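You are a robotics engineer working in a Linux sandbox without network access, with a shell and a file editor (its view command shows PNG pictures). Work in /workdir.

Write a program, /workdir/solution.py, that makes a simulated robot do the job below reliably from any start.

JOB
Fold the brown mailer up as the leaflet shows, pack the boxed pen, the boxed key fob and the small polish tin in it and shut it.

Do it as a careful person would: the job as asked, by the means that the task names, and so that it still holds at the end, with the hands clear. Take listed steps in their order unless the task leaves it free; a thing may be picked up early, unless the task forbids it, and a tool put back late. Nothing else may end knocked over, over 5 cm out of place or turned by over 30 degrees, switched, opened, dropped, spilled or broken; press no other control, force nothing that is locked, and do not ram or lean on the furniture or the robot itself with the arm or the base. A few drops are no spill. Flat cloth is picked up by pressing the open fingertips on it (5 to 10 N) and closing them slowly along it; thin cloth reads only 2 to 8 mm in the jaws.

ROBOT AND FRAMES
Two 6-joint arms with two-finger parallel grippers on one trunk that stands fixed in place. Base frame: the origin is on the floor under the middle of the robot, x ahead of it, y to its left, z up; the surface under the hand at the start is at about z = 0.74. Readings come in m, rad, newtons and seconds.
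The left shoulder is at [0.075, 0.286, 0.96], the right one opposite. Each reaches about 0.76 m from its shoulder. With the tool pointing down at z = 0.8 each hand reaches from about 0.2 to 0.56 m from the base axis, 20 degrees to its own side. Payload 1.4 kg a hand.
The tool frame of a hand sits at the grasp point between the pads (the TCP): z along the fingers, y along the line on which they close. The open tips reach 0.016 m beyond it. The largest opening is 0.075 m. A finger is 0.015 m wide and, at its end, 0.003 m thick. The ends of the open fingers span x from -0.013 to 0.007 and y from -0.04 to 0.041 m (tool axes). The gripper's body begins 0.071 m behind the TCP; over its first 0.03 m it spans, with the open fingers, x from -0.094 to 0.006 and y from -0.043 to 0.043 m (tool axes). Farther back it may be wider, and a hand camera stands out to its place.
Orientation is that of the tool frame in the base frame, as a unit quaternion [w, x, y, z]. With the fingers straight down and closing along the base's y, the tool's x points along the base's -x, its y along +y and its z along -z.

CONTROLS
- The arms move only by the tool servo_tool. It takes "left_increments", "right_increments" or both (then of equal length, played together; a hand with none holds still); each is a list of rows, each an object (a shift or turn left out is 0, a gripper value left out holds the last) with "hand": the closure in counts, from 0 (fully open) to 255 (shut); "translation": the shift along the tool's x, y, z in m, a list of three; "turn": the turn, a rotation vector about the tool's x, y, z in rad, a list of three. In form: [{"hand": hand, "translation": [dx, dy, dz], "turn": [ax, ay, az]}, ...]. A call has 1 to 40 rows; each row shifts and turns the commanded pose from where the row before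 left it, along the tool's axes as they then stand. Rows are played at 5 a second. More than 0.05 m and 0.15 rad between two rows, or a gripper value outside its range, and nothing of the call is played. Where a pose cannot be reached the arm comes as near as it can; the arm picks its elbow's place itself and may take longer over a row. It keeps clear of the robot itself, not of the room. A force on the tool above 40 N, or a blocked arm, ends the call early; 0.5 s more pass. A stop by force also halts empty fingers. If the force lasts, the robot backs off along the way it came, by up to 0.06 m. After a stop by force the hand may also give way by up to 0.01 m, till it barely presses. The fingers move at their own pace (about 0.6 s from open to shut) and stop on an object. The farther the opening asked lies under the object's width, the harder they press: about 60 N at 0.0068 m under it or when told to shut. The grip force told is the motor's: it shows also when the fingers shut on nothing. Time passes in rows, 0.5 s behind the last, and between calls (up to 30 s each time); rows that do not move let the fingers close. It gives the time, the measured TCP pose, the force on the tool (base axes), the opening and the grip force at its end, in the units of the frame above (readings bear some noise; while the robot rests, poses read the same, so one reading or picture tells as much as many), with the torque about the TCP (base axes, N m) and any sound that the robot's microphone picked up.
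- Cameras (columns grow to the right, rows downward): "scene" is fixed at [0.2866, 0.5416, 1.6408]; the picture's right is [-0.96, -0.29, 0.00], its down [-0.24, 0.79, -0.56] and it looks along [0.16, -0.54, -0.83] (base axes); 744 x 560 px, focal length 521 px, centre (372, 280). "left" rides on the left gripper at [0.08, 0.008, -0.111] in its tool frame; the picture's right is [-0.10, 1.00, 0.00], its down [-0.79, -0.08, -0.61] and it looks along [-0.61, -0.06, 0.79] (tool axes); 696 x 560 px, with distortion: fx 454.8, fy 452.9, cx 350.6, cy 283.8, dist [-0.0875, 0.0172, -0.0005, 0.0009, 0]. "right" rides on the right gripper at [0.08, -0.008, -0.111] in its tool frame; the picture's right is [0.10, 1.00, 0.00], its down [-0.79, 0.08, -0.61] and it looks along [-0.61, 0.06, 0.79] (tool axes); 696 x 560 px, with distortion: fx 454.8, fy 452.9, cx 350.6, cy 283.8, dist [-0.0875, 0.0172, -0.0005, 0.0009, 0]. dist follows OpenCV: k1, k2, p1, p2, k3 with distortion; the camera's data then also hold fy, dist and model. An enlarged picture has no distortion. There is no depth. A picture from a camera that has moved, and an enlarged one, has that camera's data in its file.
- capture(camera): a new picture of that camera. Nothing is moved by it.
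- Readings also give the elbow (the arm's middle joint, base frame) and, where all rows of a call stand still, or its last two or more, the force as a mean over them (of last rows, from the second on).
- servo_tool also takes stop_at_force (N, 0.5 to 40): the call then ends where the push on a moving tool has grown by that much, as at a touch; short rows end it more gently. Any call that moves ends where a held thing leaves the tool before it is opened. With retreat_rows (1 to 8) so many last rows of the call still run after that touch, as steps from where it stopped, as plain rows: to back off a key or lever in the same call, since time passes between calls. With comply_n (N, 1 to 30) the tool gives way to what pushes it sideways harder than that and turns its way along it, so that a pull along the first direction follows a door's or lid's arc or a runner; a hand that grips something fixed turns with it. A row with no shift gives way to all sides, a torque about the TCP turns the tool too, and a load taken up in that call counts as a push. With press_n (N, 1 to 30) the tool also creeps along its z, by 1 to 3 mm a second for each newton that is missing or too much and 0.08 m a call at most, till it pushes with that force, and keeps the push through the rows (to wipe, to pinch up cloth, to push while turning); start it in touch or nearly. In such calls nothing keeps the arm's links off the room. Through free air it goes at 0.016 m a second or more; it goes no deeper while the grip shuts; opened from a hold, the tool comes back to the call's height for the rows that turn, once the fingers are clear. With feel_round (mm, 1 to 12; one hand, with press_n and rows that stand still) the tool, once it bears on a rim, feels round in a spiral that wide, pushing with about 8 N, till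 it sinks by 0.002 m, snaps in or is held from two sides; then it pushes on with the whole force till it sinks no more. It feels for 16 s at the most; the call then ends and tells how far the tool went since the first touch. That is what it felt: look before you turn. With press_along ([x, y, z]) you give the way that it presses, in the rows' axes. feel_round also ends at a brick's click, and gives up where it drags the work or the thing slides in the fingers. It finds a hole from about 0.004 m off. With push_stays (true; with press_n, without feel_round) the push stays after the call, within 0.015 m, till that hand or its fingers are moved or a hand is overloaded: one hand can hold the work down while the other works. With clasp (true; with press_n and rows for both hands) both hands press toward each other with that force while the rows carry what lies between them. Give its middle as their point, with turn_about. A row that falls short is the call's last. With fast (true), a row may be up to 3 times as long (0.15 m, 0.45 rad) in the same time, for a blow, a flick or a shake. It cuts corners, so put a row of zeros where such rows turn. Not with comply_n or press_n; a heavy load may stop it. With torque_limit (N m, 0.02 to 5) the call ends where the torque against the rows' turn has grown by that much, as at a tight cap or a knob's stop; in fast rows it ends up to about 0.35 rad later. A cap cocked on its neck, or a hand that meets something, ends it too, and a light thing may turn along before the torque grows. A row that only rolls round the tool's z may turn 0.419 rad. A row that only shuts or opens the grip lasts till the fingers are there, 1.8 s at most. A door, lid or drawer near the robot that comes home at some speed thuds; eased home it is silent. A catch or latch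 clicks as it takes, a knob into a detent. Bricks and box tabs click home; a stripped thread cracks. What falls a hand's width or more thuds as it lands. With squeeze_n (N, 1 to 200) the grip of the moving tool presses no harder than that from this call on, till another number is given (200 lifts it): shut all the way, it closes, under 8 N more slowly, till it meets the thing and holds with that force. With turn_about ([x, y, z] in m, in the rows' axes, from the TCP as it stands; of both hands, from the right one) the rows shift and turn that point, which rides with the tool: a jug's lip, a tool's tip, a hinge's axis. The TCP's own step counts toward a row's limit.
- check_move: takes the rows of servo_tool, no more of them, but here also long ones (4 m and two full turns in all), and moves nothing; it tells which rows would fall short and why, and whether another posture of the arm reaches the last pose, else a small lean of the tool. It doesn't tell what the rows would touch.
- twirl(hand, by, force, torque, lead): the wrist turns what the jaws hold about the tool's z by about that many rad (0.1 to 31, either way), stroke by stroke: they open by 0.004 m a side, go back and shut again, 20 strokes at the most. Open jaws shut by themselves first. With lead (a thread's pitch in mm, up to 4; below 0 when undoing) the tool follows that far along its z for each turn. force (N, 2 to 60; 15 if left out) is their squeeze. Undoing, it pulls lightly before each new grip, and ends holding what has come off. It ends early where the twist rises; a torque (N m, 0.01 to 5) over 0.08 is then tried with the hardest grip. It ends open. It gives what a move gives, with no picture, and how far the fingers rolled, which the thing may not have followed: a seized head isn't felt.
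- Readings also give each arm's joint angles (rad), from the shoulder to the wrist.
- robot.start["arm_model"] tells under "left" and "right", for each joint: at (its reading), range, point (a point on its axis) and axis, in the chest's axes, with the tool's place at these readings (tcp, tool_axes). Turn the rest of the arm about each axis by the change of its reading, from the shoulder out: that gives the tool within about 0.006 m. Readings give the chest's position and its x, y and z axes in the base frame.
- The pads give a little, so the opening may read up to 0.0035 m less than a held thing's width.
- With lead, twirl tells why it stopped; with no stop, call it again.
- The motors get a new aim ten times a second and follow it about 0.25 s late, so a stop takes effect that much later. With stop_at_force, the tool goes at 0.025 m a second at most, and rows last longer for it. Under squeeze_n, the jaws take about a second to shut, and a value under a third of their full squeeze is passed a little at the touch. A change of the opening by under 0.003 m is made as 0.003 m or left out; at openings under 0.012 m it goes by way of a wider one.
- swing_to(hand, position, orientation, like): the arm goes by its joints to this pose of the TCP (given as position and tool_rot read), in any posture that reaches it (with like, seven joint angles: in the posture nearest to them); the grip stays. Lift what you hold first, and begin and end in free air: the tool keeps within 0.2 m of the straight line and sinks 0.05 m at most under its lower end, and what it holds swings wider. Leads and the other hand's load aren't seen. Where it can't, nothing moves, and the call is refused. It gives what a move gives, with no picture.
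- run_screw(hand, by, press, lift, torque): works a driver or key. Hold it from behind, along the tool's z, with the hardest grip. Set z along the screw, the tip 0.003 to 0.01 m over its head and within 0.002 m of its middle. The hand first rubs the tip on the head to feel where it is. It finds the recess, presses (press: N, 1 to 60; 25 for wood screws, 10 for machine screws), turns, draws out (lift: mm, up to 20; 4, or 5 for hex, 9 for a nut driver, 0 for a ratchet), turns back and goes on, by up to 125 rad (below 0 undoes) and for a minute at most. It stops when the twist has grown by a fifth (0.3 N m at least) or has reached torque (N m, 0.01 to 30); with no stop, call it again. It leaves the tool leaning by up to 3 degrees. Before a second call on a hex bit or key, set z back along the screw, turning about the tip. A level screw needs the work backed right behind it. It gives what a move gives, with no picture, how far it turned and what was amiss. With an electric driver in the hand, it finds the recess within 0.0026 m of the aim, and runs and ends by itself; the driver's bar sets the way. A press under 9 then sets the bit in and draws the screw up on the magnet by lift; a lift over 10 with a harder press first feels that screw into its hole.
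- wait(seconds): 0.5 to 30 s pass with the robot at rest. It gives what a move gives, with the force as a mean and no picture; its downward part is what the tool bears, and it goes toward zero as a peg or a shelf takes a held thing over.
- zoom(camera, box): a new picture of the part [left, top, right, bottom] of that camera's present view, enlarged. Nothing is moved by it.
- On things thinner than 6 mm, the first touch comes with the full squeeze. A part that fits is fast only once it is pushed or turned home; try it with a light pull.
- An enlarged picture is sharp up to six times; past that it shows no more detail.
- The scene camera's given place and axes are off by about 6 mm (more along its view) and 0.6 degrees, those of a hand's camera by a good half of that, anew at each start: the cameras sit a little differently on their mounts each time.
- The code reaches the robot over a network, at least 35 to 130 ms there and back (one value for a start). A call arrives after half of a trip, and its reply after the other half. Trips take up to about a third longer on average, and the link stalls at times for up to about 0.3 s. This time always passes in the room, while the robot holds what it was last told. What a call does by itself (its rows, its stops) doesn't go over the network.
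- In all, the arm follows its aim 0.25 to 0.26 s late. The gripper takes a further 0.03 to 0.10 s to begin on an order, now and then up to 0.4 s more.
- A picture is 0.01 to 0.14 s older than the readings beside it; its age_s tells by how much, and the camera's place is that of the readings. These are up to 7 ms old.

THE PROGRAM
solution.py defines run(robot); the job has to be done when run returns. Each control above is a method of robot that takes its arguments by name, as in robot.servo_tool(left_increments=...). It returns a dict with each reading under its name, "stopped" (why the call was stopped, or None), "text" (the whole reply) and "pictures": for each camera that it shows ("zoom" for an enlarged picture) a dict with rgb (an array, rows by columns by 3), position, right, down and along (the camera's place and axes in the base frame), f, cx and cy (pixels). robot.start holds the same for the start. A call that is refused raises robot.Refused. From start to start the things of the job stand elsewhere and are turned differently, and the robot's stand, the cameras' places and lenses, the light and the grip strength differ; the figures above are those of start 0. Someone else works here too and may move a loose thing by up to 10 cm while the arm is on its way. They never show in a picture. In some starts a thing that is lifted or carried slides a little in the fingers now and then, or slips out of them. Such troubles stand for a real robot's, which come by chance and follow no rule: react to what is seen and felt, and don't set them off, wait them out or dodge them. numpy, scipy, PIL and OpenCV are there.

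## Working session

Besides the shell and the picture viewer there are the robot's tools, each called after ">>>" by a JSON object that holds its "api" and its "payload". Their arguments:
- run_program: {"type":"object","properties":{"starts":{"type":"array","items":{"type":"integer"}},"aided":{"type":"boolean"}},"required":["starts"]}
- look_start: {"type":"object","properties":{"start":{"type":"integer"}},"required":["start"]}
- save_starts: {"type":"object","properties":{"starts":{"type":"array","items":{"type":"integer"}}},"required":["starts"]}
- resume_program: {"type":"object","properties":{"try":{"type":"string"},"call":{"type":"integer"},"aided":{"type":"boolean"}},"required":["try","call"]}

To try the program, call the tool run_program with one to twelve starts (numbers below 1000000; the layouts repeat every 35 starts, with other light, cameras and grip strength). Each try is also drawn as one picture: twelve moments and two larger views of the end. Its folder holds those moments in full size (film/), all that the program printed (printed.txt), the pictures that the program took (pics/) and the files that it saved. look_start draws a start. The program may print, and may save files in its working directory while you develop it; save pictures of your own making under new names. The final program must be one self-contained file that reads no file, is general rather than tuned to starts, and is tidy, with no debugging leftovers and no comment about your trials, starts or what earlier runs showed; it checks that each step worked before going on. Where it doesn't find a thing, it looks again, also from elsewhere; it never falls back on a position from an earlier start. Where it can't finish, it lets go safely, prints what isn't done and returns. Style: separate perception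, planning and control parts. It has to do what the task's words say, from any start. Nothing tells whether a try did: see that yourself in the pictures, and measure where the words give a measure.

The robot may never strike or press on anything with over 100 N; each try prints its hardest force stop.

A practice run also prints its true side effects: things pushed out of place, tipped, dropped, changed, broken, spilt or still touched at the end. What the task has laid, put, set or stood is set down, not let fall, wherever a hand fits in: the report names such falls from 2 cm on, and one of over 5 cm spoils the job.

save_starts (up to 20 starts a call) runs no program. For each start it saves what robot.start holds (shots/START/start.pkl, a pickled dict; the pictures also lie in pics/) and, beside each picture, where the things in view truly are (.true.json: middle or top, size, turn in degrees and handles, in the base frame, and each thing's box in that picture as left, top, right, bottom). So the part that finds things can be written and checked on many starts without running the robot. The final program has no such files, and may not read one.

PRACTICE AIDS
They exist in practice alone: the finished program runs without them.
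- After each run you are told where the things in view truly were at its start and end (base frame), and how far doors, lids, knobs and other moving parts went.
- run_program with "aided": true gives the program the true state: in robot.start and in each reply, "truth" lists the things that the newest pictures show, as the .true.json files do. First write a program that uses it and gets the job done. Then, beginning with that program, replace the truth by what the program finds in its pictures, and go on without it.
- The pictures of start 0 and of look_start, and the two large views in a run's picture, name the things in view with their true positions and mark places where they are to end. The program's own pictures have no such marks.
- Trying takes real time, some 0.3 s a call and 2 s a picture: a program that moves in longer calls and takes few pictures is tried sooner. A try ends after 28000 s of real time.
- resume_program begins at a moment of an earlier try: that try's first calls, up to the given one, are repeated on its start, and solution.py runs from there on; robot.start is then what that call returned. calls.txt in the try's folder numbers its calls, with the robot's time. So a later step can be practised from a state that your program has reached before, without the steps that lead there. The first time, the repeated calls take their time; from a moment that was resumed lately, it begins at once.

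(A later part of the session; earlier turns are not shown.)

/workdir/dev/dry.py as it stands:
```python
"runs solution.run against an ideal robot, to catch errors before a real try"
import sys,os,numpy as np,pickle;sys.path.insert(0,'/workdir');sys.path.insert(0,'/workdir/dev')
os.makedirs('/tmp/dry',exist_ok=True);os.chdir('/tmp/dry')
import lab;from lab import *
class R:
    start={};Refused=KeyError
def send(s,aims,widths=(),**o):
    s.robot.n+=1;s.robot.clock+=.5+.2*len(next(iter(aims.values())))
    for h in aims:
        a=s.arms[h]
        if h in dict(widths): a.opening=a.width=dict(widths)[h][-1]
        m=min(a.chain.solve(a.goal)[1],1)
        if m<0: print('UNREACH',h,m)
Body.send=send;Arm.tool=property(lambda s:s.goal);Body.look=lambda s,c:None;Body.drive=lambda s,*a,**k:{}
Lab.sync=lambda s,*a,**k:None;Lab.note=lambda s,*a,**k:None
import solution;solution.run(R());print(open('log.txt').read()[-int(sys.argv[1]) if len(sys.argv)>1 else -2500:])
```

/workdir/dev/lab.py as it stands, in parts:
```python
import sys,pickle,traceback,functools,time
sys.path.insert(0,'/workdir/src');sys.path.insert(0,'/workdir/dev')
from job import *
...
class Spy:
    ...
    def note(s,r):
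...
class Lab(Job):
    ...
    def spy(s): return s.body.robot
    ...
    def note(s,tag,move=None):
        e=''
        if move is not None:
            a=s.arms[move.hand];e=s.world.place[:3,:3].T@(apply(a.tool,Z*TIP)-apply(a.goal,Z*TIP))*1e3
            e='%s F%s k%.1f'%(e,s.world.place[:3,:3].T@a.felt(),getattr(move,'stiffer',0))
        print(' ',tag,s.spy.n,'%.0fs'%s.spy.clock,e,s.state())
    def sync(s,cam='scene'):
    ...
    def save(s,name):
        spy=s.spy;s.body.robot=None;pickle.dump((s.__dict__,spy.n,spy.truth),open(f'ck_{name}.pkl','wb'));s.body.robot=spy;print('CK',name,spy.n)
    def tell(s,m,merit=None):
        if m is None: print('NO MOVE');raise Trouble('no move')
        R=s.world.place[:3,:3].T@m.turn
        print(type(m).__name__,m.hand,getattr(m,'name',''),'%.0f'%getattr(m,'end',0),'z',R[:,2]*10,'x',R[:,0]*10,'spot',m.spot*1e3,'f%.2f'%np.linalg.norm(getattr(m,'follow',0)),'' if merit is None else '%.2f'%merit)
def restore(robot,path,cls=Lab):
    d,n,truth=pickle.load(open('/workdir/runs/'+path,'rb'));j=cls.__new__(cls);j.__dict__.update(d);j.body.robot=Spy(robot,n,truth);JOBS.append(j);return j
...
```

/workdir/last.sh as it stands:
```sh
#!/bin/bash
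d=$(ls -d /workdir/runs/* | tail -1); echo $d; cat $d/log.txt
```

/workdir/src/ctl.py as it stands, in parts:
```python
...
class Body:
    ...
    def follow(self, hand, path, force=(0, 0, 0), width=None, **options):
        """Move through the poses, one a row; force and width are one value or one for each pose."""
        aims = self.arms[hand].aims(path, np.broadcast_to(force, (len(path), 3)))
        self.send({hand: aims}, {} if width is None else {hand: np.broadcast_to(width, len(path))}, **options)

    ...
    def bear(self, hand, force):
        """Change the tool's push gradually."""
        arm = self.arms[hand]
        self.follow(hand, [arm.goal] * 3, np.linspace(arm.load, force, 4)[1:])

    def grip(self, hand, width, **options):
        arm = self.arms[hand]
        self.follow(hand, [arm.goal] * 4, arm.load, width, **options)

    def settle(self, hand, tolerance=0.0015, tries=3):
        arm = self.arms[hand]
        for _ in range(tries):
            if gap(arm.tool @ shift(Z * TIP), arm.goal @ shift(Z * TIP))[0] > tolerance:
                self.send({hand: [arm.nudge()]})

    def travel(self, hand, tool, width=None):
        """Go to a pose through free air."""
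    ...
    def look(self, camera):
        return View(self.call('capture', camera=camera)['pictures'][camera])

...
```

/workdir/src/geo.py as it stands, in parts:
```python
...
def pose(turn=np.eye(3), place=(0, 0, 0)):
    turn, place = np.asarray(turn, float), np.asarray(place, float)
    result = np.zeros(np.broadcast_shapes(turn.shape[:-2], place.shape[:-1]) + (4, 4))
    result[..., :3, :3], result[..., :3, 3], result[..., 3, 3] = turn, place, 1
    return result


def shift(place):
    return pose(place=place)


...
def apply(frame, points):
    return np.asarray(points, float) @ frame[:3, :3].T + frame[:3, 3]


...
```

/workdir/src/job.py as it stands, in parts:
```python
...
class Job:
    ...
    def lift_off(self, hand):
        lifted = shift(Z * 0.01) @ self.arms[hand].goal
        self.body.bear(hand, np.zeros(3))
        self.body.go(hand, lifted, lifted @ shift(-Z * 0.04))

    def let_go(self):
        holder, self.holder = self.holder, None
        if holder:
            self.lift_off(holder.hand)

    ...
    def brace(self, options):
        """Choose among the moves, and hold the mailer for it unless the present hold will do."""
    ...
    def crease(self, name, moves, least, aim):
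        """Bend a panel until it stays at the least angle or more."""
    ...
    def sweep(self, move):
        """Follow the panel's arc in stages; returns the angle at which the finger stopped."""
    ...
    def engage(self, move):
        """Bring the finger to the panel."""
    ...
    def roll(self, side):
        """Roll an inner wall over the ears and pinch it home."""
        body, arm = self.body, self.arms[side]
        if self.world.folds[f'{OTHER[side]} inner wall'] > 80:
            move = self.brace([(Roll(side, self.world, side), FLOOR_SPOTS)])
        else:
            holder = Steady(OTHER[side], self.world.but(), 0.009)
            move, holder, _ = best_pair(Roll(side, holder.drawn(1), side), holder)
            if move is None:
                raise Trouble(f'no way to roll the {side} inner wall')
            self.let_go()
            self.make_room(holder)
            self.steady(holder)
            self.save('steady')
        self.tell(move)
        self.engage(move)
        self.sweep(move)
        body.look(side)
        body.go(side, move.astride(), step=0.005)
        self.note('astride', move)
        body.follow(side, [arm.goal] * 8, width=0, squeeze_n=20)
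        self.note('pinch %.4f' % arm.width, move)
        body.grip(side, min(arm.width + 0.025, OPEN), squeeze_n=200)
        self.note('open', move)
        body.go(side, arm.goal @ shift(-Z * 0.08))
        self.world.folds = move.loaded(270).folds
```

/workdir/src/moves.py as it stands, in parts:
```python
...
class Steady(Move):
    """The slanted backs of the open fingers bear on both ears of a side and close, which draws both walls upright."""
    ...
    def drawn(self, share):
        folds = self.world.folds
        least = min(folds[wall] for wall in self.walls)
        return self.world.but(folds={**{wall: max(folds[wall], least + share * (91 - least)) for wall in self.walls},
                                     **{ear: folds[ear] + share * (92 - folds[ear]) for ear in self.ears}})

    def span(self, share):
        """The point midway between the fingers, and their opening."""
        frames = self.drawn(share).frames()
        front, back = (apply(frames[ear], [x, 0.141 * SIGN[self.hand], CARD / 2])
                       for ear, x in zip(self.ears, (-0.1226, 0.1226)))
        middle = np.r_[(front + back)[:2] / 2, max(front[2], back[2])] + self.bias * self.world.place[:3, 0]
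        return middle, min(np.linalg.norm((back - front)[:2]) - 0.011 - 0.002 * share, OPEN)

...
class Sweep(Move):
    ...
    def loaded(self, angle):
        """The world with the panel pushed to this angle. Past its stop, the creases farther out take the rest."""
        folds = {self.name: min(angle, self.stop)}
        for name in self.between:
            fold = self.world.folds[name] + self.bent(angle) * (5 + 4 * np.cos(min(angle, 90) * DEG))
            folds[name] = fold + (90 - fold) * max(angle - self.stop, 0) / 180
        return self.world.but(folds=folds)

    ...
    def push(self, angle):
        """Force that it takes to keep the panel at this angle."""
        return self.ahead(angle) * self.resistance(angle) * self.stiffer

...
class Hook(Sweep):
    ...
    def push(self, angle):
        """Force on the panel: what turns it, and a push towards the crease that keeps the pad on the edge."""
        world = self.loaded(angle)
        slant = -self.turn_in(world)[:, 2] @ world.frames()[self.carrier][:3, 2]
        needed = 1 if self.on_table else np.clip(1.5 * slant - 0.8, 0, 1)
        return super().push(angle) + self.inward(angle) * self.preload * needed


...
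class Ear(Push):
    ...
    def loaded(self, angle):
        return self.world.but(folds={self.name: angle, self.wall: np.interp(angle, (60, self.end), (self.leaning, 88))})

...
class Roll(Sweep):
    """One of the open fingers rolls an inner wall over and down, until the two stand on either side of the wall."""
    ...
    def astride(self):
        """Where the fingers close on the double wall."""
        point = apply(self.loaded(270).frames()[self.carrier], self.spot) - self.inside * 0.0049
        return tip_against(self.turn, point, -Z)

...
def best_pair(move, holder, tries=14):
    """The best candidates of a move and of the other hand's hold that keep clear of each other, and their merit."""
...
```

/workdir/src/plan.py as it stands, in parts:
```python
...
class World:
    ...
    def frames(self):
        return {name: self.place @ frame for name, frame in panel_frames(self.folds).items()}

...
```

```bash
cd /workdir; cat > solution.py <<'EOF'
import sys; sys.path.insert(0,'/workdir/dev')
from lab import *
@quiet
def run(robot):
    j=restore(robot,'061_start17/ck_lid.pkl');w=j.world;b=j.body
    a=j.arms['right'];l=j.arms['left'];u=w.place[:3,0]
    j.let_go();j.sync();j.note('free')
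    h=Steady('left',w.but(),0.001)
    m,h,q=best_pair(Roll('right',h.drawn(1),'right'),h);j.tell(m,q)
    shares=np.linspace(0,1,16)
    b.travel('left',h.at(0,.03),h.span(0)[1]);b.go('left',h.at(0,.008));b.settle('left',.002,2)
    b.go('left',h.at(0),step=.003);b.bear('left',-8*Z);j.note('on',h)
    j.engage(m);e=j.sweep(m)
    if e!=m.end: return
    j.m=m;j.h=h;j.save('rolled')
    back=np.linspace(228,205,5)
    b.follow('right',[m.at(m.loaded(x)) for x in back],[m.push(x)*.4 for x in back]);j.note('back',m)
    b.bear('left',-15*Z);b.bear('left',-24*Z);j.note('hard',h)
    for part in np.array_split(shares,3):
        b.follow('left',[h.at(s) for s in part],-24*Z,[h.span(s)[1] for s in part]);j.note('drawn %.3f'%l.width,h)
    b.follow('left',[l.goal]*4,l.load,np.linspace(l.opening,l.opening-.008,4));b.look('scene');j.note('closer',h)
    j.save('drawn')
    b.follow('right',[m.at(m.loaded(x)) for x in back[::-1]],[m.push(x) for x in back[::-1]]);j.note('on',m)
    b.go('right',m.astride(),step=.005);j.note('astride',m)
    b.follow('right',[a.goal]*8,width=0,squeeze_n=10);j.note('pinch %.4f'%a.width,m)
    b.follow('right',[a.goal]*8,width=0,squeeze_n=25);j.note('pinch %.4f'%a.width,m)
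    b.look('right')
    b.grip('right',.06,squeeze_n=200);j.note('open',m)
EOF
python3 dev/dry.py
```

```text
Roll right right outer wall 228 z [ 4.2 -0.  -9.1] x [-9.1 -0.  -4.2] spot [   0. -231.    0.] f0.00 0.35
CK rolled 394
CK drawn 401
real 1
```

>>> {"api": "resume_program", "payload": {"try": "runs/061_start17", "call": 377, "aided": true}}

```text
start 17: the program ran to its end; ended at 715 s after 37 calls; force stops 0; side effects: mb box left front ear is still touched; picture: runs/064_start17/film.png
truly, at the start (base frame, m): brown mailer middle [0.341, 0.09, 0.741], turned -69.0 degrees; boxed pen middle [0.413, -0.265, 0.766], turned -139.0 degrees; brown mailer inside top [0.345, 0.092, 0.743], turned -69.0 degrees; boxed key fob middle [0.37, -0.329, 0.766], turned -139.0 degrees; small polish tin middle [0.29, -0.226, 0.766], turned -139.0 degrees; brown mailer front wall middle [0.251, 0.055, 0.741], turned to 0.0 degrees (shut 90.0, open 0.0); order board middle [0.365, -0.267, 0.749], turned -139.0 degrees; brown mailer right front ear middle [0.299, -0.064, 0.741], turned to -0.0 degrees (shut 90.0, open 0.0); brown mailer right outer wall middle [0.392, -0.039, 0.741], turned to 0.0 degrees (shut 90.0, open 0.0); brown mailer left front ear middle [0.206, 0.174, 0.741], turned to -0.0 degrees (shut 90.0, open 0.0); brown mailer right inner wall middle [0.42, -0.111, 0.741], turned to 0.0 degrees (shut 90.0, open 0.0); brown mailer right wall top middle [0.406, -0.076, 0.741], turned to 0.0 degrees (shut 90.0, open 0.0); brown mailer back wall middle [0.432, 0.125, 0.741], turned to -0.0 degrees (shut 90.0, open 0.0); brown mailer left outer wall middle [0.291, 0.219, 0.741], turned to 0.0 degrees (shut 90.0, open 0.0); brown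 mailer right back ear middle [0.477, 0.006, 0.741], turned to 0.0 degrees (shut 90.0, open 0.0); brown mailer left wall top middle [0.276, 0.256, 0.741], turned to 0.0 degrees (shut 90.0, open 0.0)
truly, at the end (base frame, m): brown mailer middle [0.458, 0.144, 0.741], turned -70.0 degrees; boxed pen middle [0.413, -0.265, 0.766], turned -139.0 degrees; brown mailer inside top [0.462, 0.146, 0.743], turned -70.0 degrees; boxed key fob middle [0.37, -0.329, 0.766], turned -139.0 degrees; small polish tin middle [0.29, -0.226, 0.766], turned -139.0 degrees; brown mailer right outer wall middle [0.493, 0.047, 0.777], turned to 89.9 degrees (shut 90.0, open 0.0); brown mailer right inner wall middle [0.488, 0.06, 0.783], turned to 114.5 degrees (shut 90.0, open 0.0); brown mailer right front ear middle [0.461, 0.039, 0.775], turned to 89.6 degrees (shut 90.0, open 0.0); brown mailer right wall top middle [0.492, 0.05, 0.815], turned to 51.2 degrees (shut 90.0, open 0.0); brown mailer right back ear middle [0.529, 0.063, 0.779], turned to 89.6 degrees (shut 90.0, open 0.0); brown mailer left front ear middle [0.393, 0.228, 0.775], turned to 88.9 degrees (shut 90.0, open 0.0); brown mailer left back ear middle [0.46, 0.256, 0.779], turned to 79.4 degrees (shut 90.0, open 0.0); brown mailer left outer wall middle [0.411, 0.275, 0.742], turned to 0.0 degrees (shut 90.0, open 0.0); brown mailer left lid wing middle [0.494, 0.283, 0.871], turned to 1.2 degrees (shut 90.0, open 0.0); brown mailer left wall top middle [0.398, 0.312, 0.742], turned to 0.0 degrees (shut 90.0, open 0.0); brown mailer front wall middle [0.401, 0.124, 0.777], turned to 91.3 degrees (shut 90.0, open 0.0)
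truly, parts that move: brown mailer front wall turns from 90 (shut) to 0 (open) degrees: 0 at the start, 0 to 91.4 on the way, 91.3 at the end; brown mailer right front ear turns from 90 (shut) to 0 (open) degrees: -0 at the start, -0 to 90.1 on the way, 89.6 at the end; brown mailer right outer wall turns from 90 (shut) to 0 (open) degrees: 0 at the start, 0 to 90.4 on the way, 89.9 at the end; brown mailer left front ear turns from 90 (shut) to 0 (open) degrees: -0 at the start, -0 to 88.9 on the way, 88.9 at the end; brown mailer right inner wall turns from 90 (shut) to 0 (open) degrees: 0 at the start, 0 to 123 on the way, 114.5 at the end; brown mailer right wall top turns from 90 (shut) to 0 (open) degrees: 0 at the start, 0 to 63.8 on the way, 51.2 at the end; brown mailer back wall turns from 90 (shut) to 0 (open) degrees: -0 at the start, -0 to 92.2 on the way, 78.7 at the end; brown mailer left outer wall turns from 90 (shut) to 0 (open) degrees: 0 at the start, 0 to 0 on the way, 0 at the end
```

```bash
cd /workdir; ./last.sh | cut -c1-190
```

```text
/workdir/runs/064_start17
  free 380 663s  (0.458 0.144 0.741 y20 t0) FW~85 BW~76 LFE=80 LBE=81 RFE=87 RBE=80 ROW~46 RWT~6
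Roll right right outer wall 228 z [ 4.2 -0.  -9.1] x [-9.1 -0.  -4.2] spot [   0. -231.    0.] f0.00 0.35
  on 385 669s [-5.   2.6 -1.1] F[-0.  -1.2 -8. ] k0.0 (0.458 0.144 0.741 y20 t0) FW=84 BW=79 LFE=80 LBE=81 RFE~87 RBE~80 ROW~46 RWT~6
  in 391 677s [ 0.3 -5.   3.6] F[0.4 0.7 0.2] k1.0 (0.458 0.144 0.741 y20 t0) FW=84 BW=79 LFE=80 LBE=81 RFE~87 RBE~80 ROW=43 RWT=21 RIW=2
  stage 392 679s [0.8 2.9 3.5] F[-0.5  0.1  0.1] k1.0 (0.458 0.144 0.742 y20 t0) FW=84 BW=79 L~-2 LFE=80 LBE=81 RFE~87 RBE~80 ROW=65 RWT=23 RIW=3
  stage 393 681s [ 0.  -0.7  2.9] F[-0.7  0.4  0.6] k0.5 (0.458 0.144 0.742 y20 t0) FW~85 BW~79 L~-3 LFE=80 LBE=81 RFE=88 RBE=87 ROW=82 RWT=23 RIW=3
  stage 394 682s [0.1 2.6 2.6] F[ 0.1  0.7 -0.9] k0.6 (0.458 0.144 0.741 y20 t0) FW~85 BW~79 L~-2 LFE=80 LBE=81 RFE=90 RBE=91 ROW=90 RWT=30 RIW=6
  stage 395 684s [-0.  -0.3  6.2] F[ 1.5  1.  -4.8] k0.5 (0.458 0.144 0.741 y20 t0) FW~85 BW~79 L~-2 LFE=80 LBE=81 RFE=90 RBE=92 ROW=90 RWT=44 RIW=12
  stage 396 686s [0.3 1.8 2.3] F[ 0.1  0.  -2.2] k0.8 (0.458 0.144 0.741 y20 t0) FW~85 BW~79 L~-2 LFE=80 LBE=81 RFE=90 RBE=95 ROW=90 RWT=62 RIW=25
  stage 397 687s [0.5 1.4 2.2] F[-0.7 -0.5 -2. ] k1.0 (0.458 0.144 0.741 y20 t0) FW=84 BW~79 L~-2 LFE=80 LBE=81 RFE=90 RBE=96 ROW=90 RWT=64 RIW=51
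  stage 398 689s [0.8 0.9 3.9] F[ 0.  -1.7 -2.2] k1.1 (0.458 0.144 0.741 y20 t0) FW=84 BW~79 L~-2 LFE=80 LBE=81 RFE=90 RBE=93 ROW=90 RWT=58 RIW=80
  settled 400 690s [ 0.6 -0.3  2.9] F[-0.3 -1.  -2. ] k1.2 (0.458 0.144 0.741 y20 t0) FW=84 BW~79 L~-2 LFE=80 LBE=81 RFE=89 RBE=89 ROW=88 RWT=57 RIW=83
CK rolled 400
  back 401 692s [0.2 0.4 3.6] F[ 0.3 -0.4 -1.6] k1.2 (0.458 0.144 0.741 y20 t0) FW=84 BW~79 L~-2 LFE=80 LBE=81 RFE=89 RBE=88 ROW=86 RWT=52 RIW=68
  hard 403 694s [-5.2  2.1 -1.6] F[ -0.7  -0.9 -24.8] k0.0 (0.458 0.144 0.741 y20 t0) FW~85 BW~80 L~-3 LFE=80 LBE=81 RFE=89 RBE=88 ROW=86 RWT=52 RIW=68
  drawn 0.044 404 697s [-2.8  5.4 -1.3] F[  0.3  -3.6 -26.5] k0.0 (0.458 0.144 0.741 y20 t0) FW~88 BW~82 LFE=79 LBE=80 RFE=89 RBE=89 ROW=86 RWT=52 RIW=68
  drawn 0.036 405 699s [-0.6  8.4 -2.3] F[  0.8  -5.8 -27.5] k0.0 (0.458 0.144 0.741 y20 t0) FW~92 BW~86 LFE=78 LBE=79 RFE=89 RBE=89 ROW=85 RWT=52 RIW=68
  drawn 0.025 406 700s [-4.4  7.6 -1.8] F[  0.9  -5.2 -27.1] k0.0 (0.458 0.144 0.741 y20 t0) FW=91 BW~80 LFE=84 LBE=79 RFE=89 RBE=88 ROW=85 RWT=52 RIW=68
  closer 408 702s [-7.   6.  -2.5] F[  2.3  -4.8 -26.7] k0.0 (0.458 0.144 0.741 y20 t0) FW=91 BW~80 LFE=86 LBE=79 RFE=89 RBE=88 ROW=85 RWT=52 RIW=68
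CK drawn 408
  on 409 704s [0.8 0.8 3.6] F[-0.6 -2.1  0.9] k1.2 (0.458 0.144 0.741 y20 t0) FW=91 BW~80 LFE=87 LBE=79 RFE=90 RBE=89 ROW=88 RWT=37 RIW=102
  astride 410 705s [1.7 1.7 8.6] F[ 0.1 -0.7 -0.6] k1.2 (0.458 0.144 0.741 y20 t0) FW=91 BW~80 LFE=87 LBE=79 RFE=90 RBE=89 ROW=88 RWT=39 RIW=102
  pinch 0.0169 411 711s [1.5 2.6 3. ] F[-1.1  0.1  0.2] k1.2 (0.458 0.144 0.741 y20 t0) FW=91 BW~81 LFE=88 LBE=79 RFE=90 RBE=90 ROW=90 RWT=47 RIW=123
  pinch 0.0088 412 713s [1.2 1.2 2.6] F[-0.1  1.2 -0.2] k1.2 (0.458 0.144 0.741 y20 t0) FW=91 BW~81 LFE=89 LBE=79 RFE=90 RBE=90 ROW=90 RWT=56 RIW=123
  open 414 715s [1.1 1.6 2.3] F[-0.1  0.   0.9] k1.2 (0.458 0.144 0.741 y20 t0) FW=91 BW~82 LFE=89 LBE=79 RFE=90 RBE=90 ROW=90 RWT=51 RIW=115
real 68
```

```bash
cd /workdir; cat > solution.py <<'EOF'
import sys; sys.path.insert(0,'/workdir/dev')
from lab import *
@quiet
def run(robot):
    j=restore(robot,'032_start17/ck_b30.pkl');w=j.world;b=j.body
    a=j.arms['right'];j.holder=None
    for h in HANDS:
        j.arms[h].lead=np.zeros(6)
        if np.any(j.arms[h].load): j.lift_off(h)
    j.sync();j.note('start')
    j.crease('right outer wall',wall_moves,38,58)
    j.save('side')
    m=j.brace([(Roll('right',w.but(),'right'),FLOOR_SPOTS)]);j.tell(m)
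    j.engage(m);e=j.sweep(m);j.m=m;j.save('rolled')
    if e!=m.end: return
    b.go('right',m.astride(),step=.005);j.note('astride',m)
    for wd in (.04,.03,.022,.016,.012):
        b.grip('right',wd,squeeze_n=12);j.note('w %.4f'%a.width,m)
    b.follow('right',[a.goal]*8,width=0,squeeze_n=12);j.note('pinch %.4f'%a.width,m)
    b.follow('right',[a.goal]*8,width=0,squeeze_n=25);j.note('pinch %.4f'%a.width,m)
    b.look('right')
    b.grip('right',.06,squeeze_n=200);j.note('open',m);b.look('right')
EOF
python3 dev/dry.py
```

```text
Press left  0 z [  0.   0. -10.] x [7.1 7.  0. ] spot [-30.  80.   3.] f0.00 1.25
Hook right right outer wall 30 z [ 2.6  2.3 -9.4] x [-9.7  0.6 -2.5] spot [ -30. -249.    0.] f0.90 
Press left  0 z [ 0.6 -2.1 -9.8] x [-9.5 -3.1  0.1] spot [10. 30.  3.] f0.00 0.85
Hook right right outer wall 109 z [ 3.4  4.7 -8.1] x [-9.4  1.7 -3. ] spot [   0. -249.    0.] f0.15 
CK side 138
Press left  0 z [ 2.1 -0.6 -9.8] x [-9.5 -2.5 -1.9] spot [-10.  30.   3.] f0.00 0.36
Roll right right outer wall 228 z [ 2.6 -0.  -9.7] x [-9.7  0.  -2.6] spot [   0. -231.    0.] f0.00 
CK rolled 155
real 7
```

>>> {"api": "resume_program", "payload": {"try": "runs/032_start17", "call": 107, "aided": true}}

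```text
start 17: the program ran to its end; ended at 300 s after 65 calls; force stops 0; side effects: mb box is still touched; mb box right side is still touched; mb box right inner is still touched; picture: runs/065_start17/film.png
truly, at the start (base frame, m): brown mailer middle [0.341, 0.09, 0.741], turned -69.0 degrees; boxed pen middle [0.413, -0.265, 0.766], turned -139.0 degrees; brown mailer inside top [0.345, 0.092, 0.743], turned -69.0 degrees; boxed key fob middle [0.37, -0.329, 0.766], turned -139.0 degrees; small polish tin middle [0.29, -0.226, 0.766], turned -139.0 degrees; brown mailer front wall middle [0.251, 0.055, 0.741], turned to 0.0 degrees (shut 90.0, open 0.0); order board middle [0.365, -0.267, 0.749], turned -139.0 degrees; brown mailer right front ear middle [0.299, -0.064, 0.741], turned to -0.0 degrees (shut 90.0, open 0.0); brown mailer right outer wall middle [0.392, -0.039, 0.741], turned to 0.0 degrees (shut 90.0, open 0.0); brown mailer left front ear middle [0.206, 0.174, 0.741], turned to -0.0 degrees (shut 90.0, open 0.0); brown mailer right inner wall middle [0.42, -0.111, 0.741], turned to 0.0 degrees (shut 90.0, open 0.0); brown mailer right wall top middle [0.406, -0.076, 0.741], turned to 0.0 degrees (shut 90.0, open 0.0); brown mailer back wall middle [0.432, 0.125, 0.741], turned to -0.0 degrees (shut 90.0, open 0.0); brown mailer left outer wall middle [0.291, 0.219, 0.741], turned to 0.0 degrees (shut 90.0, open 0.0); brown mailer right back ear middle [0.477, 0.006, 0.741], turned to 0.0 degrees (shut 90.0, open 0.0); brown mailer left wall top middle [0.276, 0.256, 0.741], turned to 0.0 degrees (shut 90.0, open 0.0)
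truly, at the end (base frame, m): brown mailer middle [0.404, 0.14, 0.741], turned -75.0 degrees; boxed pen middle [0.413, -0.265, 0.766], turned -139.0 degrees; brown mailer inside top [0.407, 0.141, 0.743], turned -75.0 degrees; boxed key fob middle [0.37, -0.329, 0.766], turned -139.0 degrees; brown mailer right wall top middle [0.418, 0.086, 0.794], turned to 89.3 degrees (shut 90.0, open 0.0); brown mailer right outer wall middle [0.424, 0.062, 0.769], turned to 129.2 degrees (shut 90.0, open 0.0); brown mailer right inner wall middle [0.41, 0.114, 0.769], turned to 3.4 degrees (shut 90.0, open 0.0); brown mailer left outer wall middle [0.369, 0.275, 0.742], turned to 0.0 degrees (shut 90.0, open 0.0); brown mailer left front ear middle [0.279, 0.239, 0.742], turned to 0.0 degrees (shut 90.0, open 0.0); brown mailer left wall top middle [0.359, 0.312, 0.742], turned to 0.1 degrees (shut 90.0, open 0.0); brown mailer front wall middle [0.31, 0.116, 0.742], turned to 0.0 degrees (shut 90.0, open 0.0); brown mailer back wall middle [0.495, 0.164, 0.755], turned to 22.4 degrees (shut 90.0, open 0.0); brown mailer right back ear middle [0.526, 0.04, 0.755], turned to 0.0 degrees (shut 90.0, open 0.0); brown mailer left back ear middle [0.461, 0.287, 0.755], turned to -0.0 degrees (shut 90.0, open 0.0); brown mailer left inner wall middle [0.349, 0.349, 0.742], turned to -0.0 degrees (shut 90.0, open 0.0); brown mailer right front ear middle [0.343, -0.008, 0.742], turned to 0.0 degrees (shut 90.0, open 0.0)
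truly, parts that move: brown mailer front wall turns from 90 (shut) to 0 (open) degrees: 0 at the start, 0 to 0 on the way, 0 at the end; brown mailer right front ear turns from 90 (shut) to 0 (open) degrees: -0 at the start, -0 to -0 on the way, 0 at the end; brown mailer right outer wall turns from 90 (shut) to 0 (open) degrees: 0 at the start, 0 to 132.7 on the way, 129.2 at the end; brown mailer left front ear turns from 90 (shut) to 0 (open) degrees: -0 at the start, -0 to -0 on the way, 0 at the end; brown mailer right inner wall turns from 90 (shut) to 0 (open) degrees: 0 at the start, -1.6 to 13.8 on the way, 3.4 at the end; brown mailer right wall top turns from 90 (shut) to 0 (open) degrees: 0 at the start, 0 to 89.5 on the way, 89.3 at the end; brown mailer back wall turns from 90 (shut) to 0 (open) degrees: -0 at the start, -0 to 83.4 on the way, 22.4 at the end; brown mailer left outer wall turns from 90 (shut) to 0 (open) degrees: 0 at the start, 0 to 0 on the way, 0 at the end
EXC Trouble('stopped in row 2 (right hand): the held thing left the tool; the commanded pose is now the measured one')
```

```bash
cd /workdir; ./last.sh | cut -c1-170
```

```text
/workdir/runs/065_start17
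  start 108 208s  (0.404 0.140 0.742 y15 t0) BW~28
Press left  0 z [  0.   0. -10.] x [-2.7 -9.6  0. ] spot [-30.  80.   3.] f0.00 1.25
Hook right right outer wall 30 z [ 2.6  2.3 -9.4] x [-9.7  0.6 -2.5] spot [ -30. -249.    0.] f0.90 
  in 119 227s [ 2.4 -6.1  1.7] F[ 0.5  3.8 -2.4] k1.0 (0.404 0.140 0.741 y15 t0) BW=29
  stage 120 230s [ 3.  19.8 -5.9] F[-0.4 -0.3 -1.5] k1.0 (0.404 0.140 0.741 y15 t0) BW~30 RWT=7 RIW=-2
  off 122 233s [-1.8  0.1 -2.5] F[-0.3 -0.2  1.2] k1.0 (0.404 0.140 0.741 y15 t0) BW=29 RWT=7 RIW=-2
Hook right right outer wall 30 z [ 1.7  2.4 -9.6] x [-9.8  0.4 -1.7] spot [ -30. -249.    0.] f0.90 
  in 132 243s [ 1.7 -7.3  1.3] F[ 1.6  4.4 -3.1] k1.0 (0.404 0.140 0.741 y15 t0) BW=29 RWT=7 RIW=-2
  stage 133 246s [ 1.6 10.4 -4.9] F[-0.8  1.3  1. ] k1.0 (0.404 0.140 0.741 y15 t0) BW=29 ROW=11 RWT=45 RIW=14
  off 135 249s [-3.7 -0.4 -2.1] F[ 0.4 -0.2  3.6] k0.5 (0.404 0.140 0.741 y15 t0) BW=29 RWT=18
Hook right right outer wall 109 z [ 3.8  4.4 -8.1] x [-9.2  2.5 -3. ] spot [   0. -249.    0.] f0.15 
  in 143 258s [ 2.6 -1.5  1.1] F[ 0.1  1.  -0.5] k1.0 (0.404 0.140 0.741 y15 t0) BW=29 RWT=18
  stage 144 260s [ 1.9  0.5 -2.2] F[-0.5  0.3 -0. ] k1.0 (0.404 0.140 0.741 y15 t0) BW=29 ROW=16 RWT=35 RIW=7
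  stage 145 261s [ 1.3  0.2 -1.7] F[-0.5  0.6  0.2] k1.2 (0.404 0.140 0.741 y15 t0) BW=29 ROW=31 RWT=37 RIW=8
  stage 146 263s [1.  3.1 4.8] F[-0.1  0.6 -0. ] k1.2 (0.404 0.140 0.741 y15 t0) BW=29 ROW=49 RWT=36 RIW=7
  stage 147 264s [ 1.8 -0.5  2.8] F[-0.5  0.6 -0.3] k0.8 (0.404 0.140 0.741 y15 t0) BW=29 ROW=63 RWT=35 RIW=7
  stage 148 266s [ 2.3 -0.   2.2] F[-0.6  0.4 -0.3] k0.8 (0.404 0.140 0.741 y15 t0) BW=29 ROW=78 RWT=35 RIW=7
  stage 149 268s [1.7 5.3 4.8] F[-0.2  0.3 -1.3] k0.8 (0.404 0.140 0.741 y15 t0) BW=29 ROW=92 RWT=35 RIW=7
  settled 151 269s [-0.7  0.2 -0.9] F[-0.7 -0.4 -0.4] k0.8 (0.404 0.140 0.741 y15 t0) BW=29 ROW=93 RWT=34 RIW=7
  off 153 273s [ 0.5  2.4 -3. ] F[-1.3 -1.3  2.5] k0.8 (0.404 0.140 0.741 y15 t0) BW=29 ROW=46 RWT=20
CK side 155
Roll right right outer wall 228 z [ 3.4  0.  -9.4] x [-9.4  0.  -3.4] spot [  15. -231.    0.] f0.00 
  in 159 280s [-0.6 -2.5  0.2] F[-0.3  0.2  0.5] k1.0 (0.404 0.140 0.741 y15 t0) BW=29 ROW=51 RWT=20
  stage 160 281s [0.5 2.6 2.4] F[-0.1  0.1 -0.3] k1.0 (0.404 0.140 0.741 y15 t0) BW=29 ROW=69 RWT=22 RIW=2
  stage 161 283s [0.6 0.9 1.8] F[ 0.1  0.4 -0.6] k0.5 (0.404 0.140 0.741 y15 t0) BW=29 ROW=86 RWT=24 RIW=2
  stage 162 284s [1.1 1.7 2.5] F[ 1.1  1.1 -2. ] k0.5 (0.404 0.140 0.741 y15 t0) BW=29 ROW=96 RWT=29 RIW=4
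  stage 163 286s [2.1 3.1 3.8] F[ 0.3  0.2 -3.9] k0.5 (0.404 0.140 0.741 y15 t0) BW=29 ROW=107 RWT=30 RIW=5
  stage 164 288s [0.3 3.5 0.7] F[-0.5 -0.8 -0.6] k0.7 (0.404 0.140 0.741 y15 t0) BW=29 ROW=122 RWT=32 RIW=5
  stage 165 289s [1.8 9.4 7.3] F[ 0.6 -2.1 -2.8] k0.7 (0.404 0.140 0.741 y15 t0) BW=28 ROW=131 RWT=38 RIW=5
  stage 166 291s [ 3.  22.9 13.7] F[ 1.1 -4.5 -4.6] k1.2 (0.404 0.140 0.741 y15 t0) BW=23 ROW=132 RWT=64 RIW=7
  settled 168 292s [ 2.4 17.9  9.3] F[ 1.7 -7.4 -6.3] k2.1 (0.404 0.140 0.741 y15 t0) BW=22 ROW=131 RWT=85 RIW=5
CK rolled 168
  astride 169 294s [ 6.7 20.7 17.3] F[ 1.  -2.5 -3.4] k2.1 (0.404 0.140 0.741 y15 t0) BW=22 ROW=133 RWT=79 RIW=5
  w 0.0393 170 298s [ 7.4 33.2 18.9] F[ 1.6 -4.4 -3.6] k2.1 (0.404 0.140 0.741 y15 t0) BW=22 ROW=130 RWT=87 RIW=5
   !! 171 stopped stopped in row 2 (right hand): the held thing left the tool; the commanded pose is now the measured one
CK fail 172
  File "/workdir/src/ctl.py", line 170, in grip
    self.follow(hand, [arm.goal] * 4, arm.load, width, **options)
    ~~~~~~~~~~~^^^^^^^^^^^^^^^^^^^^^^^^^^^^^^^^^^^^^^^^^^^^^^^^^^
  File "/workdir/src/ctl.py", line 158, in follow
    self.send({hand: aims}, {} if width is None else {hand: np.broadcast_to(width, len(path))}, **options)
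    ~~~~~~~~~^^^^^^^^^^^^^^^^^^^^^^^^^^^^^^^^^^^^^^^^^^^^^^^^^^^^^^^^^^^^^^^^^^^^^^^^^^^^^^^^^^^^^^^^^^^^^
  File "/workdir/src/ctl.py", line 135, in send
    raise Trouble(reply['stopped'] or short[0])
geo.Trouble: stopped in row 2 (right hand): the held thing left the tool; the commanded pose is now the measured one

real 121
```

```bash
cd /workdir; cat > solution.py <<'EOF'
import sys; sys.path.insert(0,'/workdir/dev')
from lab import *
@quiet
def run(robot):
    j=restore(robot,'064_start17/ck_rolled.pkl');w=j.world;b=j.body;m=j.m;h=j.h
    a=j.arms['right'];l=j.arms['left'];u=w.place[:3,0]
    back=np.linspace(228,205,5)
    b.follow('right',[m.at(m.loaded(x)) for x in back],[m.push(x)*.4 for x in back]);j.note('back',m)
    b.bear('left',0*Z);b.go('left',shift(Z*.012)@l.goal);b.grip('left',OPEN);b.look('scene');j.note('up',h)
    t=j.spy.truth;F=w.but(folds={n:t[n]['now'] for n in ('front wall','back wall','left front ear','left back ear')}).frames()
    f,k=apply(F['left front ear'],[-.1273,.1323,.0015]),apply(F['left back ear'],[.1273,.1323,.0015]);print(np.linalg.norm(f-k))
    mid=(f+k)/2;mid[2]=max(f[2],k[2])
    T=pose(h.turn,mid)@shift(-np.array([-.024,0,-.006]))
    b.go('left',shift(Z*.008)@T);b.settle('left',.0015,3);j.note('above',h);b.look('left')
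    b.go('left',T,step=.003);b.bear('left',-10*Z);j.note('on',h);b.bear('left',-25*Z);j.note('hard',h)
    b.follow('left',[l.goal]*10,l.load,width=0,squeeze_n=5);b.look('scene');j.note('sq5 %.4f'%l.width,h)
    b.follow('left',[l.goal]*6,l.load,width=0,squeeze_n=8);b.look('scene');j.note('sq8 %.4f'%l.width,h)
    b.look('left')
    j.save('drawn')
    b.follow('right',[m.at(m.loaded(x)) for x in back[::-1]],[m.push(x) for x in back[::-1]]);j.note('on',m)
    b.go('right',m.astride(),step=.005);j.note('astride',m)
    b.follow('right',[a.goal]*8,width=0,squeeze_n=10);j.note('pinch %.4f'%a.width,m)
    b.follow('right',[a.goal]*8,width=0,squeeze_n=25);j.note('pinch %.4f'%a.width,m)
    b.look('right')
    b.grip('right',.06,squeeze_n=200);j.note('open',m)
EOF
python3 dev/dry.py
```

```text
0.07886015681063095
CK drawn 410
real 0
```

>>> {"api": "resume_program", "payload": {"try": "runs/064_start17", "call": 400, "aided": true}}

```text
start 17: the program ran to its end; ended at 725 s after 24 calls; force stops 0; side effects: mb box left front ear is still touched; picture: runs/066_start17/film.png
truly, at the start (base frame, m): brown mailer middle [0.341, 0.09, 0.741], turned -69.0 degrees; boxed pen middle [0.413, -0.265, 0.766], turned -139.0 degrees; brown mailer inside top [0.345, 0.092, 0.743], turned -69.0 degrees; boxed key fob middle [0.37, -0.329, 0.766], turned -139.0 degrees; small polish tin middle [0.29, -0.226, 0.766], turned -139.0 degrees; brown mailer front wall middle [0.251, 0.055, 0.741], turned to 0.0 degrees (shut 90.0, open 0.0); order board middle [0.365, -0.267, 0.749], turned -139.0 degrees; brown mailer right front ear middle [0.299, -0.064, 0.741], turned to -0.0 degrees (shut 90.0, open 0.0); brown mailer right outer wall middle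 [0.392, -0.039, 0.741], turned to 0.0 degrees (shut 90.0, open 0.0); brown mailer left front ear middle [0.206, 0.174, 0.741], turned to -0.0 degrees (shut 90.0, open 0.0); brown mailer right inner wall middle [0.42, -0.111, 0.741], turned to 0.0 degrees (shut 90.0, open 0.0); brown mailer right wall top middle [0.406, -0.076, 0.741], turned to 0.0 degrees (shut 90.0, open 0.0); brown mailer back wall middle [0.432, 0.125, 0.741], turned to -0.0 degrees (shut 90.0, open 0.0); brown mailer left outer wall middle [0.291, 0.219, 0.741], turned to 0.0 degrees (shut 90.0, open 0.0); brown mailer right back ear middle [0.477, 0.006, 0.741], turned to 0.0 degrees (shut 90.0, open 0.0); brown mailer left wall top middle [0.276, 0.256, 0.741], turned to 0.0 degrees (shut 90.0, open 0.0)
truly, at the end (base frame, m): brown mailer middle [0.458, 0.144, 0.742], turned -70.0 degrees; boxed pen middle [0.413, -0.265, 0.766], turned -139.0 degrees; brown mailer inside top [0.462, 0.146, 0.743], turned -70.0 degrees; boxed key fob middle [0.37, -0.329, 0.766], turned -139.0 degrees; small polish tin middle [0.29, -0.226, 0.766], turned -139.0 degrees; brown mailer right outer wall middle [0.493, 0.047, 0.777], turned to 89.9 degrees (shut 90.0, open 0.0); brown mailer right inner wall middle [0.488, 0.061, 0.784], turned to 113.6 degrees (shut 90.0, open 0.0); brown mailer right front ear middle [0.461, 0.039, 0.775], turned to 89.6 degrees (shut 90.0, open 0.0); brown mailer right wall top middle [0.492, 0.049, 0.815], turned to 49.6 degrees (shut 90.0, open 0.0); brown mailer right back ear middle [0.529, 0.063, 0.78], turned to 89.6 degrees (shut 90.0, open 0.0); brown mailer left front ear middle [0.391, 0.232, 0.775], turned to 78.9 degrees (shut 90.0, open 0.0); brown mailer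 left back ear middle [0.46, 0.257, 0.779], turned to 78.0 degrees (shut 90.0, open 0.0); brown mailer left outer wall middle [0.411, 0.275, 0.742], turned to 0.1 degrees (shut 90.0, open 0.0); brown mailer front wall middle [0.401, 0.124, 0.777], turned to 91.3 degrees (shut 90.0, open 0.0); brown mailer back wall middle [0.521, 0.167, 0.777], turned to 81.5 degrees (shut 90.0, open 0.0); brown mailer left wall top middle [0.398, 0.312, 0.742], turned to 0.0 degrees (shut 90.0, open 0.0)
truly, parts that move: brown mailer front wall turns from 90 (shut) to 0 (open) degrees: 0 at the start, 0 to 91.4 on the way, 91.3 at the end; brown mailer right front ear turns from 90 (shut) to 0 (open) degrees: -0 at the start, -0 to 90.1 on the way, 89.6 at the end; brown mailer right outer wall turns from 90 (shut) to 0 (open) degrees: 0 at the start, 0 to 90.4 on the way, 89.9 at the end; brown mailer left front ear turns from 90 (shut) to 0 (open) degrees: -0 at the start, -0 to 80.3 on the way, 78.9 at the end; brown mailer right inner wall turns from 90 (shut) to 0 (open) degrees: 0 at the start, 0 to 123.3 on the way, 113.6 at the end; brown mailer right wall top turns from 90 (shut) to 0 (open) degrees: 0 at the start, 0 to 63.8 on the way, 49.6 at the end; brown mailer back wall turns from 90 (shut) to 0 (open) degrees: -0 at the start, -0 to 92.2 on the way, 81.5 at the end; brown mailer left outer wall turns from 90 (shut) to 0 (open) degrees: 0 at the start, 0 to 0.1 on the way, 0.1 at the end
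```

```bash
cd /workdir; ./last.sh | cut -c1-190
```

```text
/workdir/runs/066_start17
  back 401 692s [-0.   0.3  3.2] F[ 0.3 -0.4 -1.5] k1.2 (0.458 0.144 0.741 y20 t0) FW=84 BW~79 LFE=80 LBE=81 RFE=89 RBE=88 ROW=86 RWT=52 RIW=68
  up 405 696s [ 0.1  2.  -0.3] F[ 1.2 -1.6 -1.9] k0.0 (0.458 0.144 0.741 y20 t0) FW=84 BW=79 L~-2 LFE=80 LBE=81 RFE=89 RBE=88 ROW~87 RWT=52 RIW=68
0.0795323315521626
  above 409 699s [ 0.3  0.5 -0.2] F[ 0.2 -3.6 -2.4] k0.0 (0.458 0.144 0.741 y20 t0) FW=84 BW=79 L~-2 LFE=80 LBE=81 RFE=89 RBE=88 ROW~87 RWT=52 RIW=68
  on 412 702s [-4.1 -0.1  0.4] F[ -0.1  -3.8 -10.7] k0.0 (0.458 0.144 0.742 y20 t0) FW=84 BW=83 L~-2 LFE=80 LBE=81 RFE=89 RBE=89 ROW~86 RWT=52 RIW=68
  hard 413 703s [-14.1   0.   -3.2] F[  1.1  -4.5 -26.6] k0.0 (0.458 0.144 0.742 y20 t0) FW=80 BW=90 L~-2 LFE=80 LBE=80 RFE=88 RBE=89 ROW~86 RWT=52 RIW=68
  sq5 0.0143 415 710s [-27.2   2.6  -6.5] F[  2.7  -6.3 -27.5] k0.0 (0.458 0.144 0.742 y20 t0) FW=91 BW=80 LFE=78 LBE=78 RFE~89 RBE=88 ROW=85 RWT=52 RIW=68
  sq8 0.0000 417 713s [-29.    2.7  -6.4] F[  3.7  -4.5 -28. ] k0.0 (0.458 0.144 0.742 y20 t0) FW=91 BW=80 LFE=78 LBE=78 RFE~89 RBE=88 ROW=85 RWT=52 RIW=68
CK drawn 418
  on 419 714s [-0.3  0.   0.6] F[-0.1 -1.9 -1.3] k1.2 (0.458 0.144 0.741 y20 t0) FW=91 BW=80 LFE=78 LBE=78 RFE~89 RBE=89 ROW=88 RWT=36 RIW=104
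  astride 420 716s [2.  4.  7.4] F[ 0.9 -0.6 -1.8] k1.2 (0.458 0.144 0.741 y20 t0) FW=91 BW=80 LFE=79 LBE=78 RFE~89 RBE=89 ROW=88 RWT=39 RIW=101
  pinch 0.0186 421 721s [2.3 3.9 3.4] F[-0.2  0.3 -1.5] k1.2 (0.458 0.144 0.741 y20 t0) FW=91 BW=81 LFE=79 LBE=78 RFE~89 RBE=90 ROW=90 RWT=45 RIW=122
  pinch 0.0090 422 723s [1.9 2.  3.1] F[ 0.8  1.5 -1.7] k1.2 (0.458 0.144 0.741 y20 t0) FW=91 BW=81 LFE=79 LBE=78 RFE~89 RBE=90 ROW=90 RWT=55 RIW=123
  open 424 725s [1.4 3.9 2.6] F[ 0.8  0.1 -0.3] k1.2 (0.458 0.144 0.742 y20 t0) FW=91 BW=82 LFE=79 LBE=78 RFE=90 RBE=90 ROW=90 RWT=50 RIW=114
real 45
```

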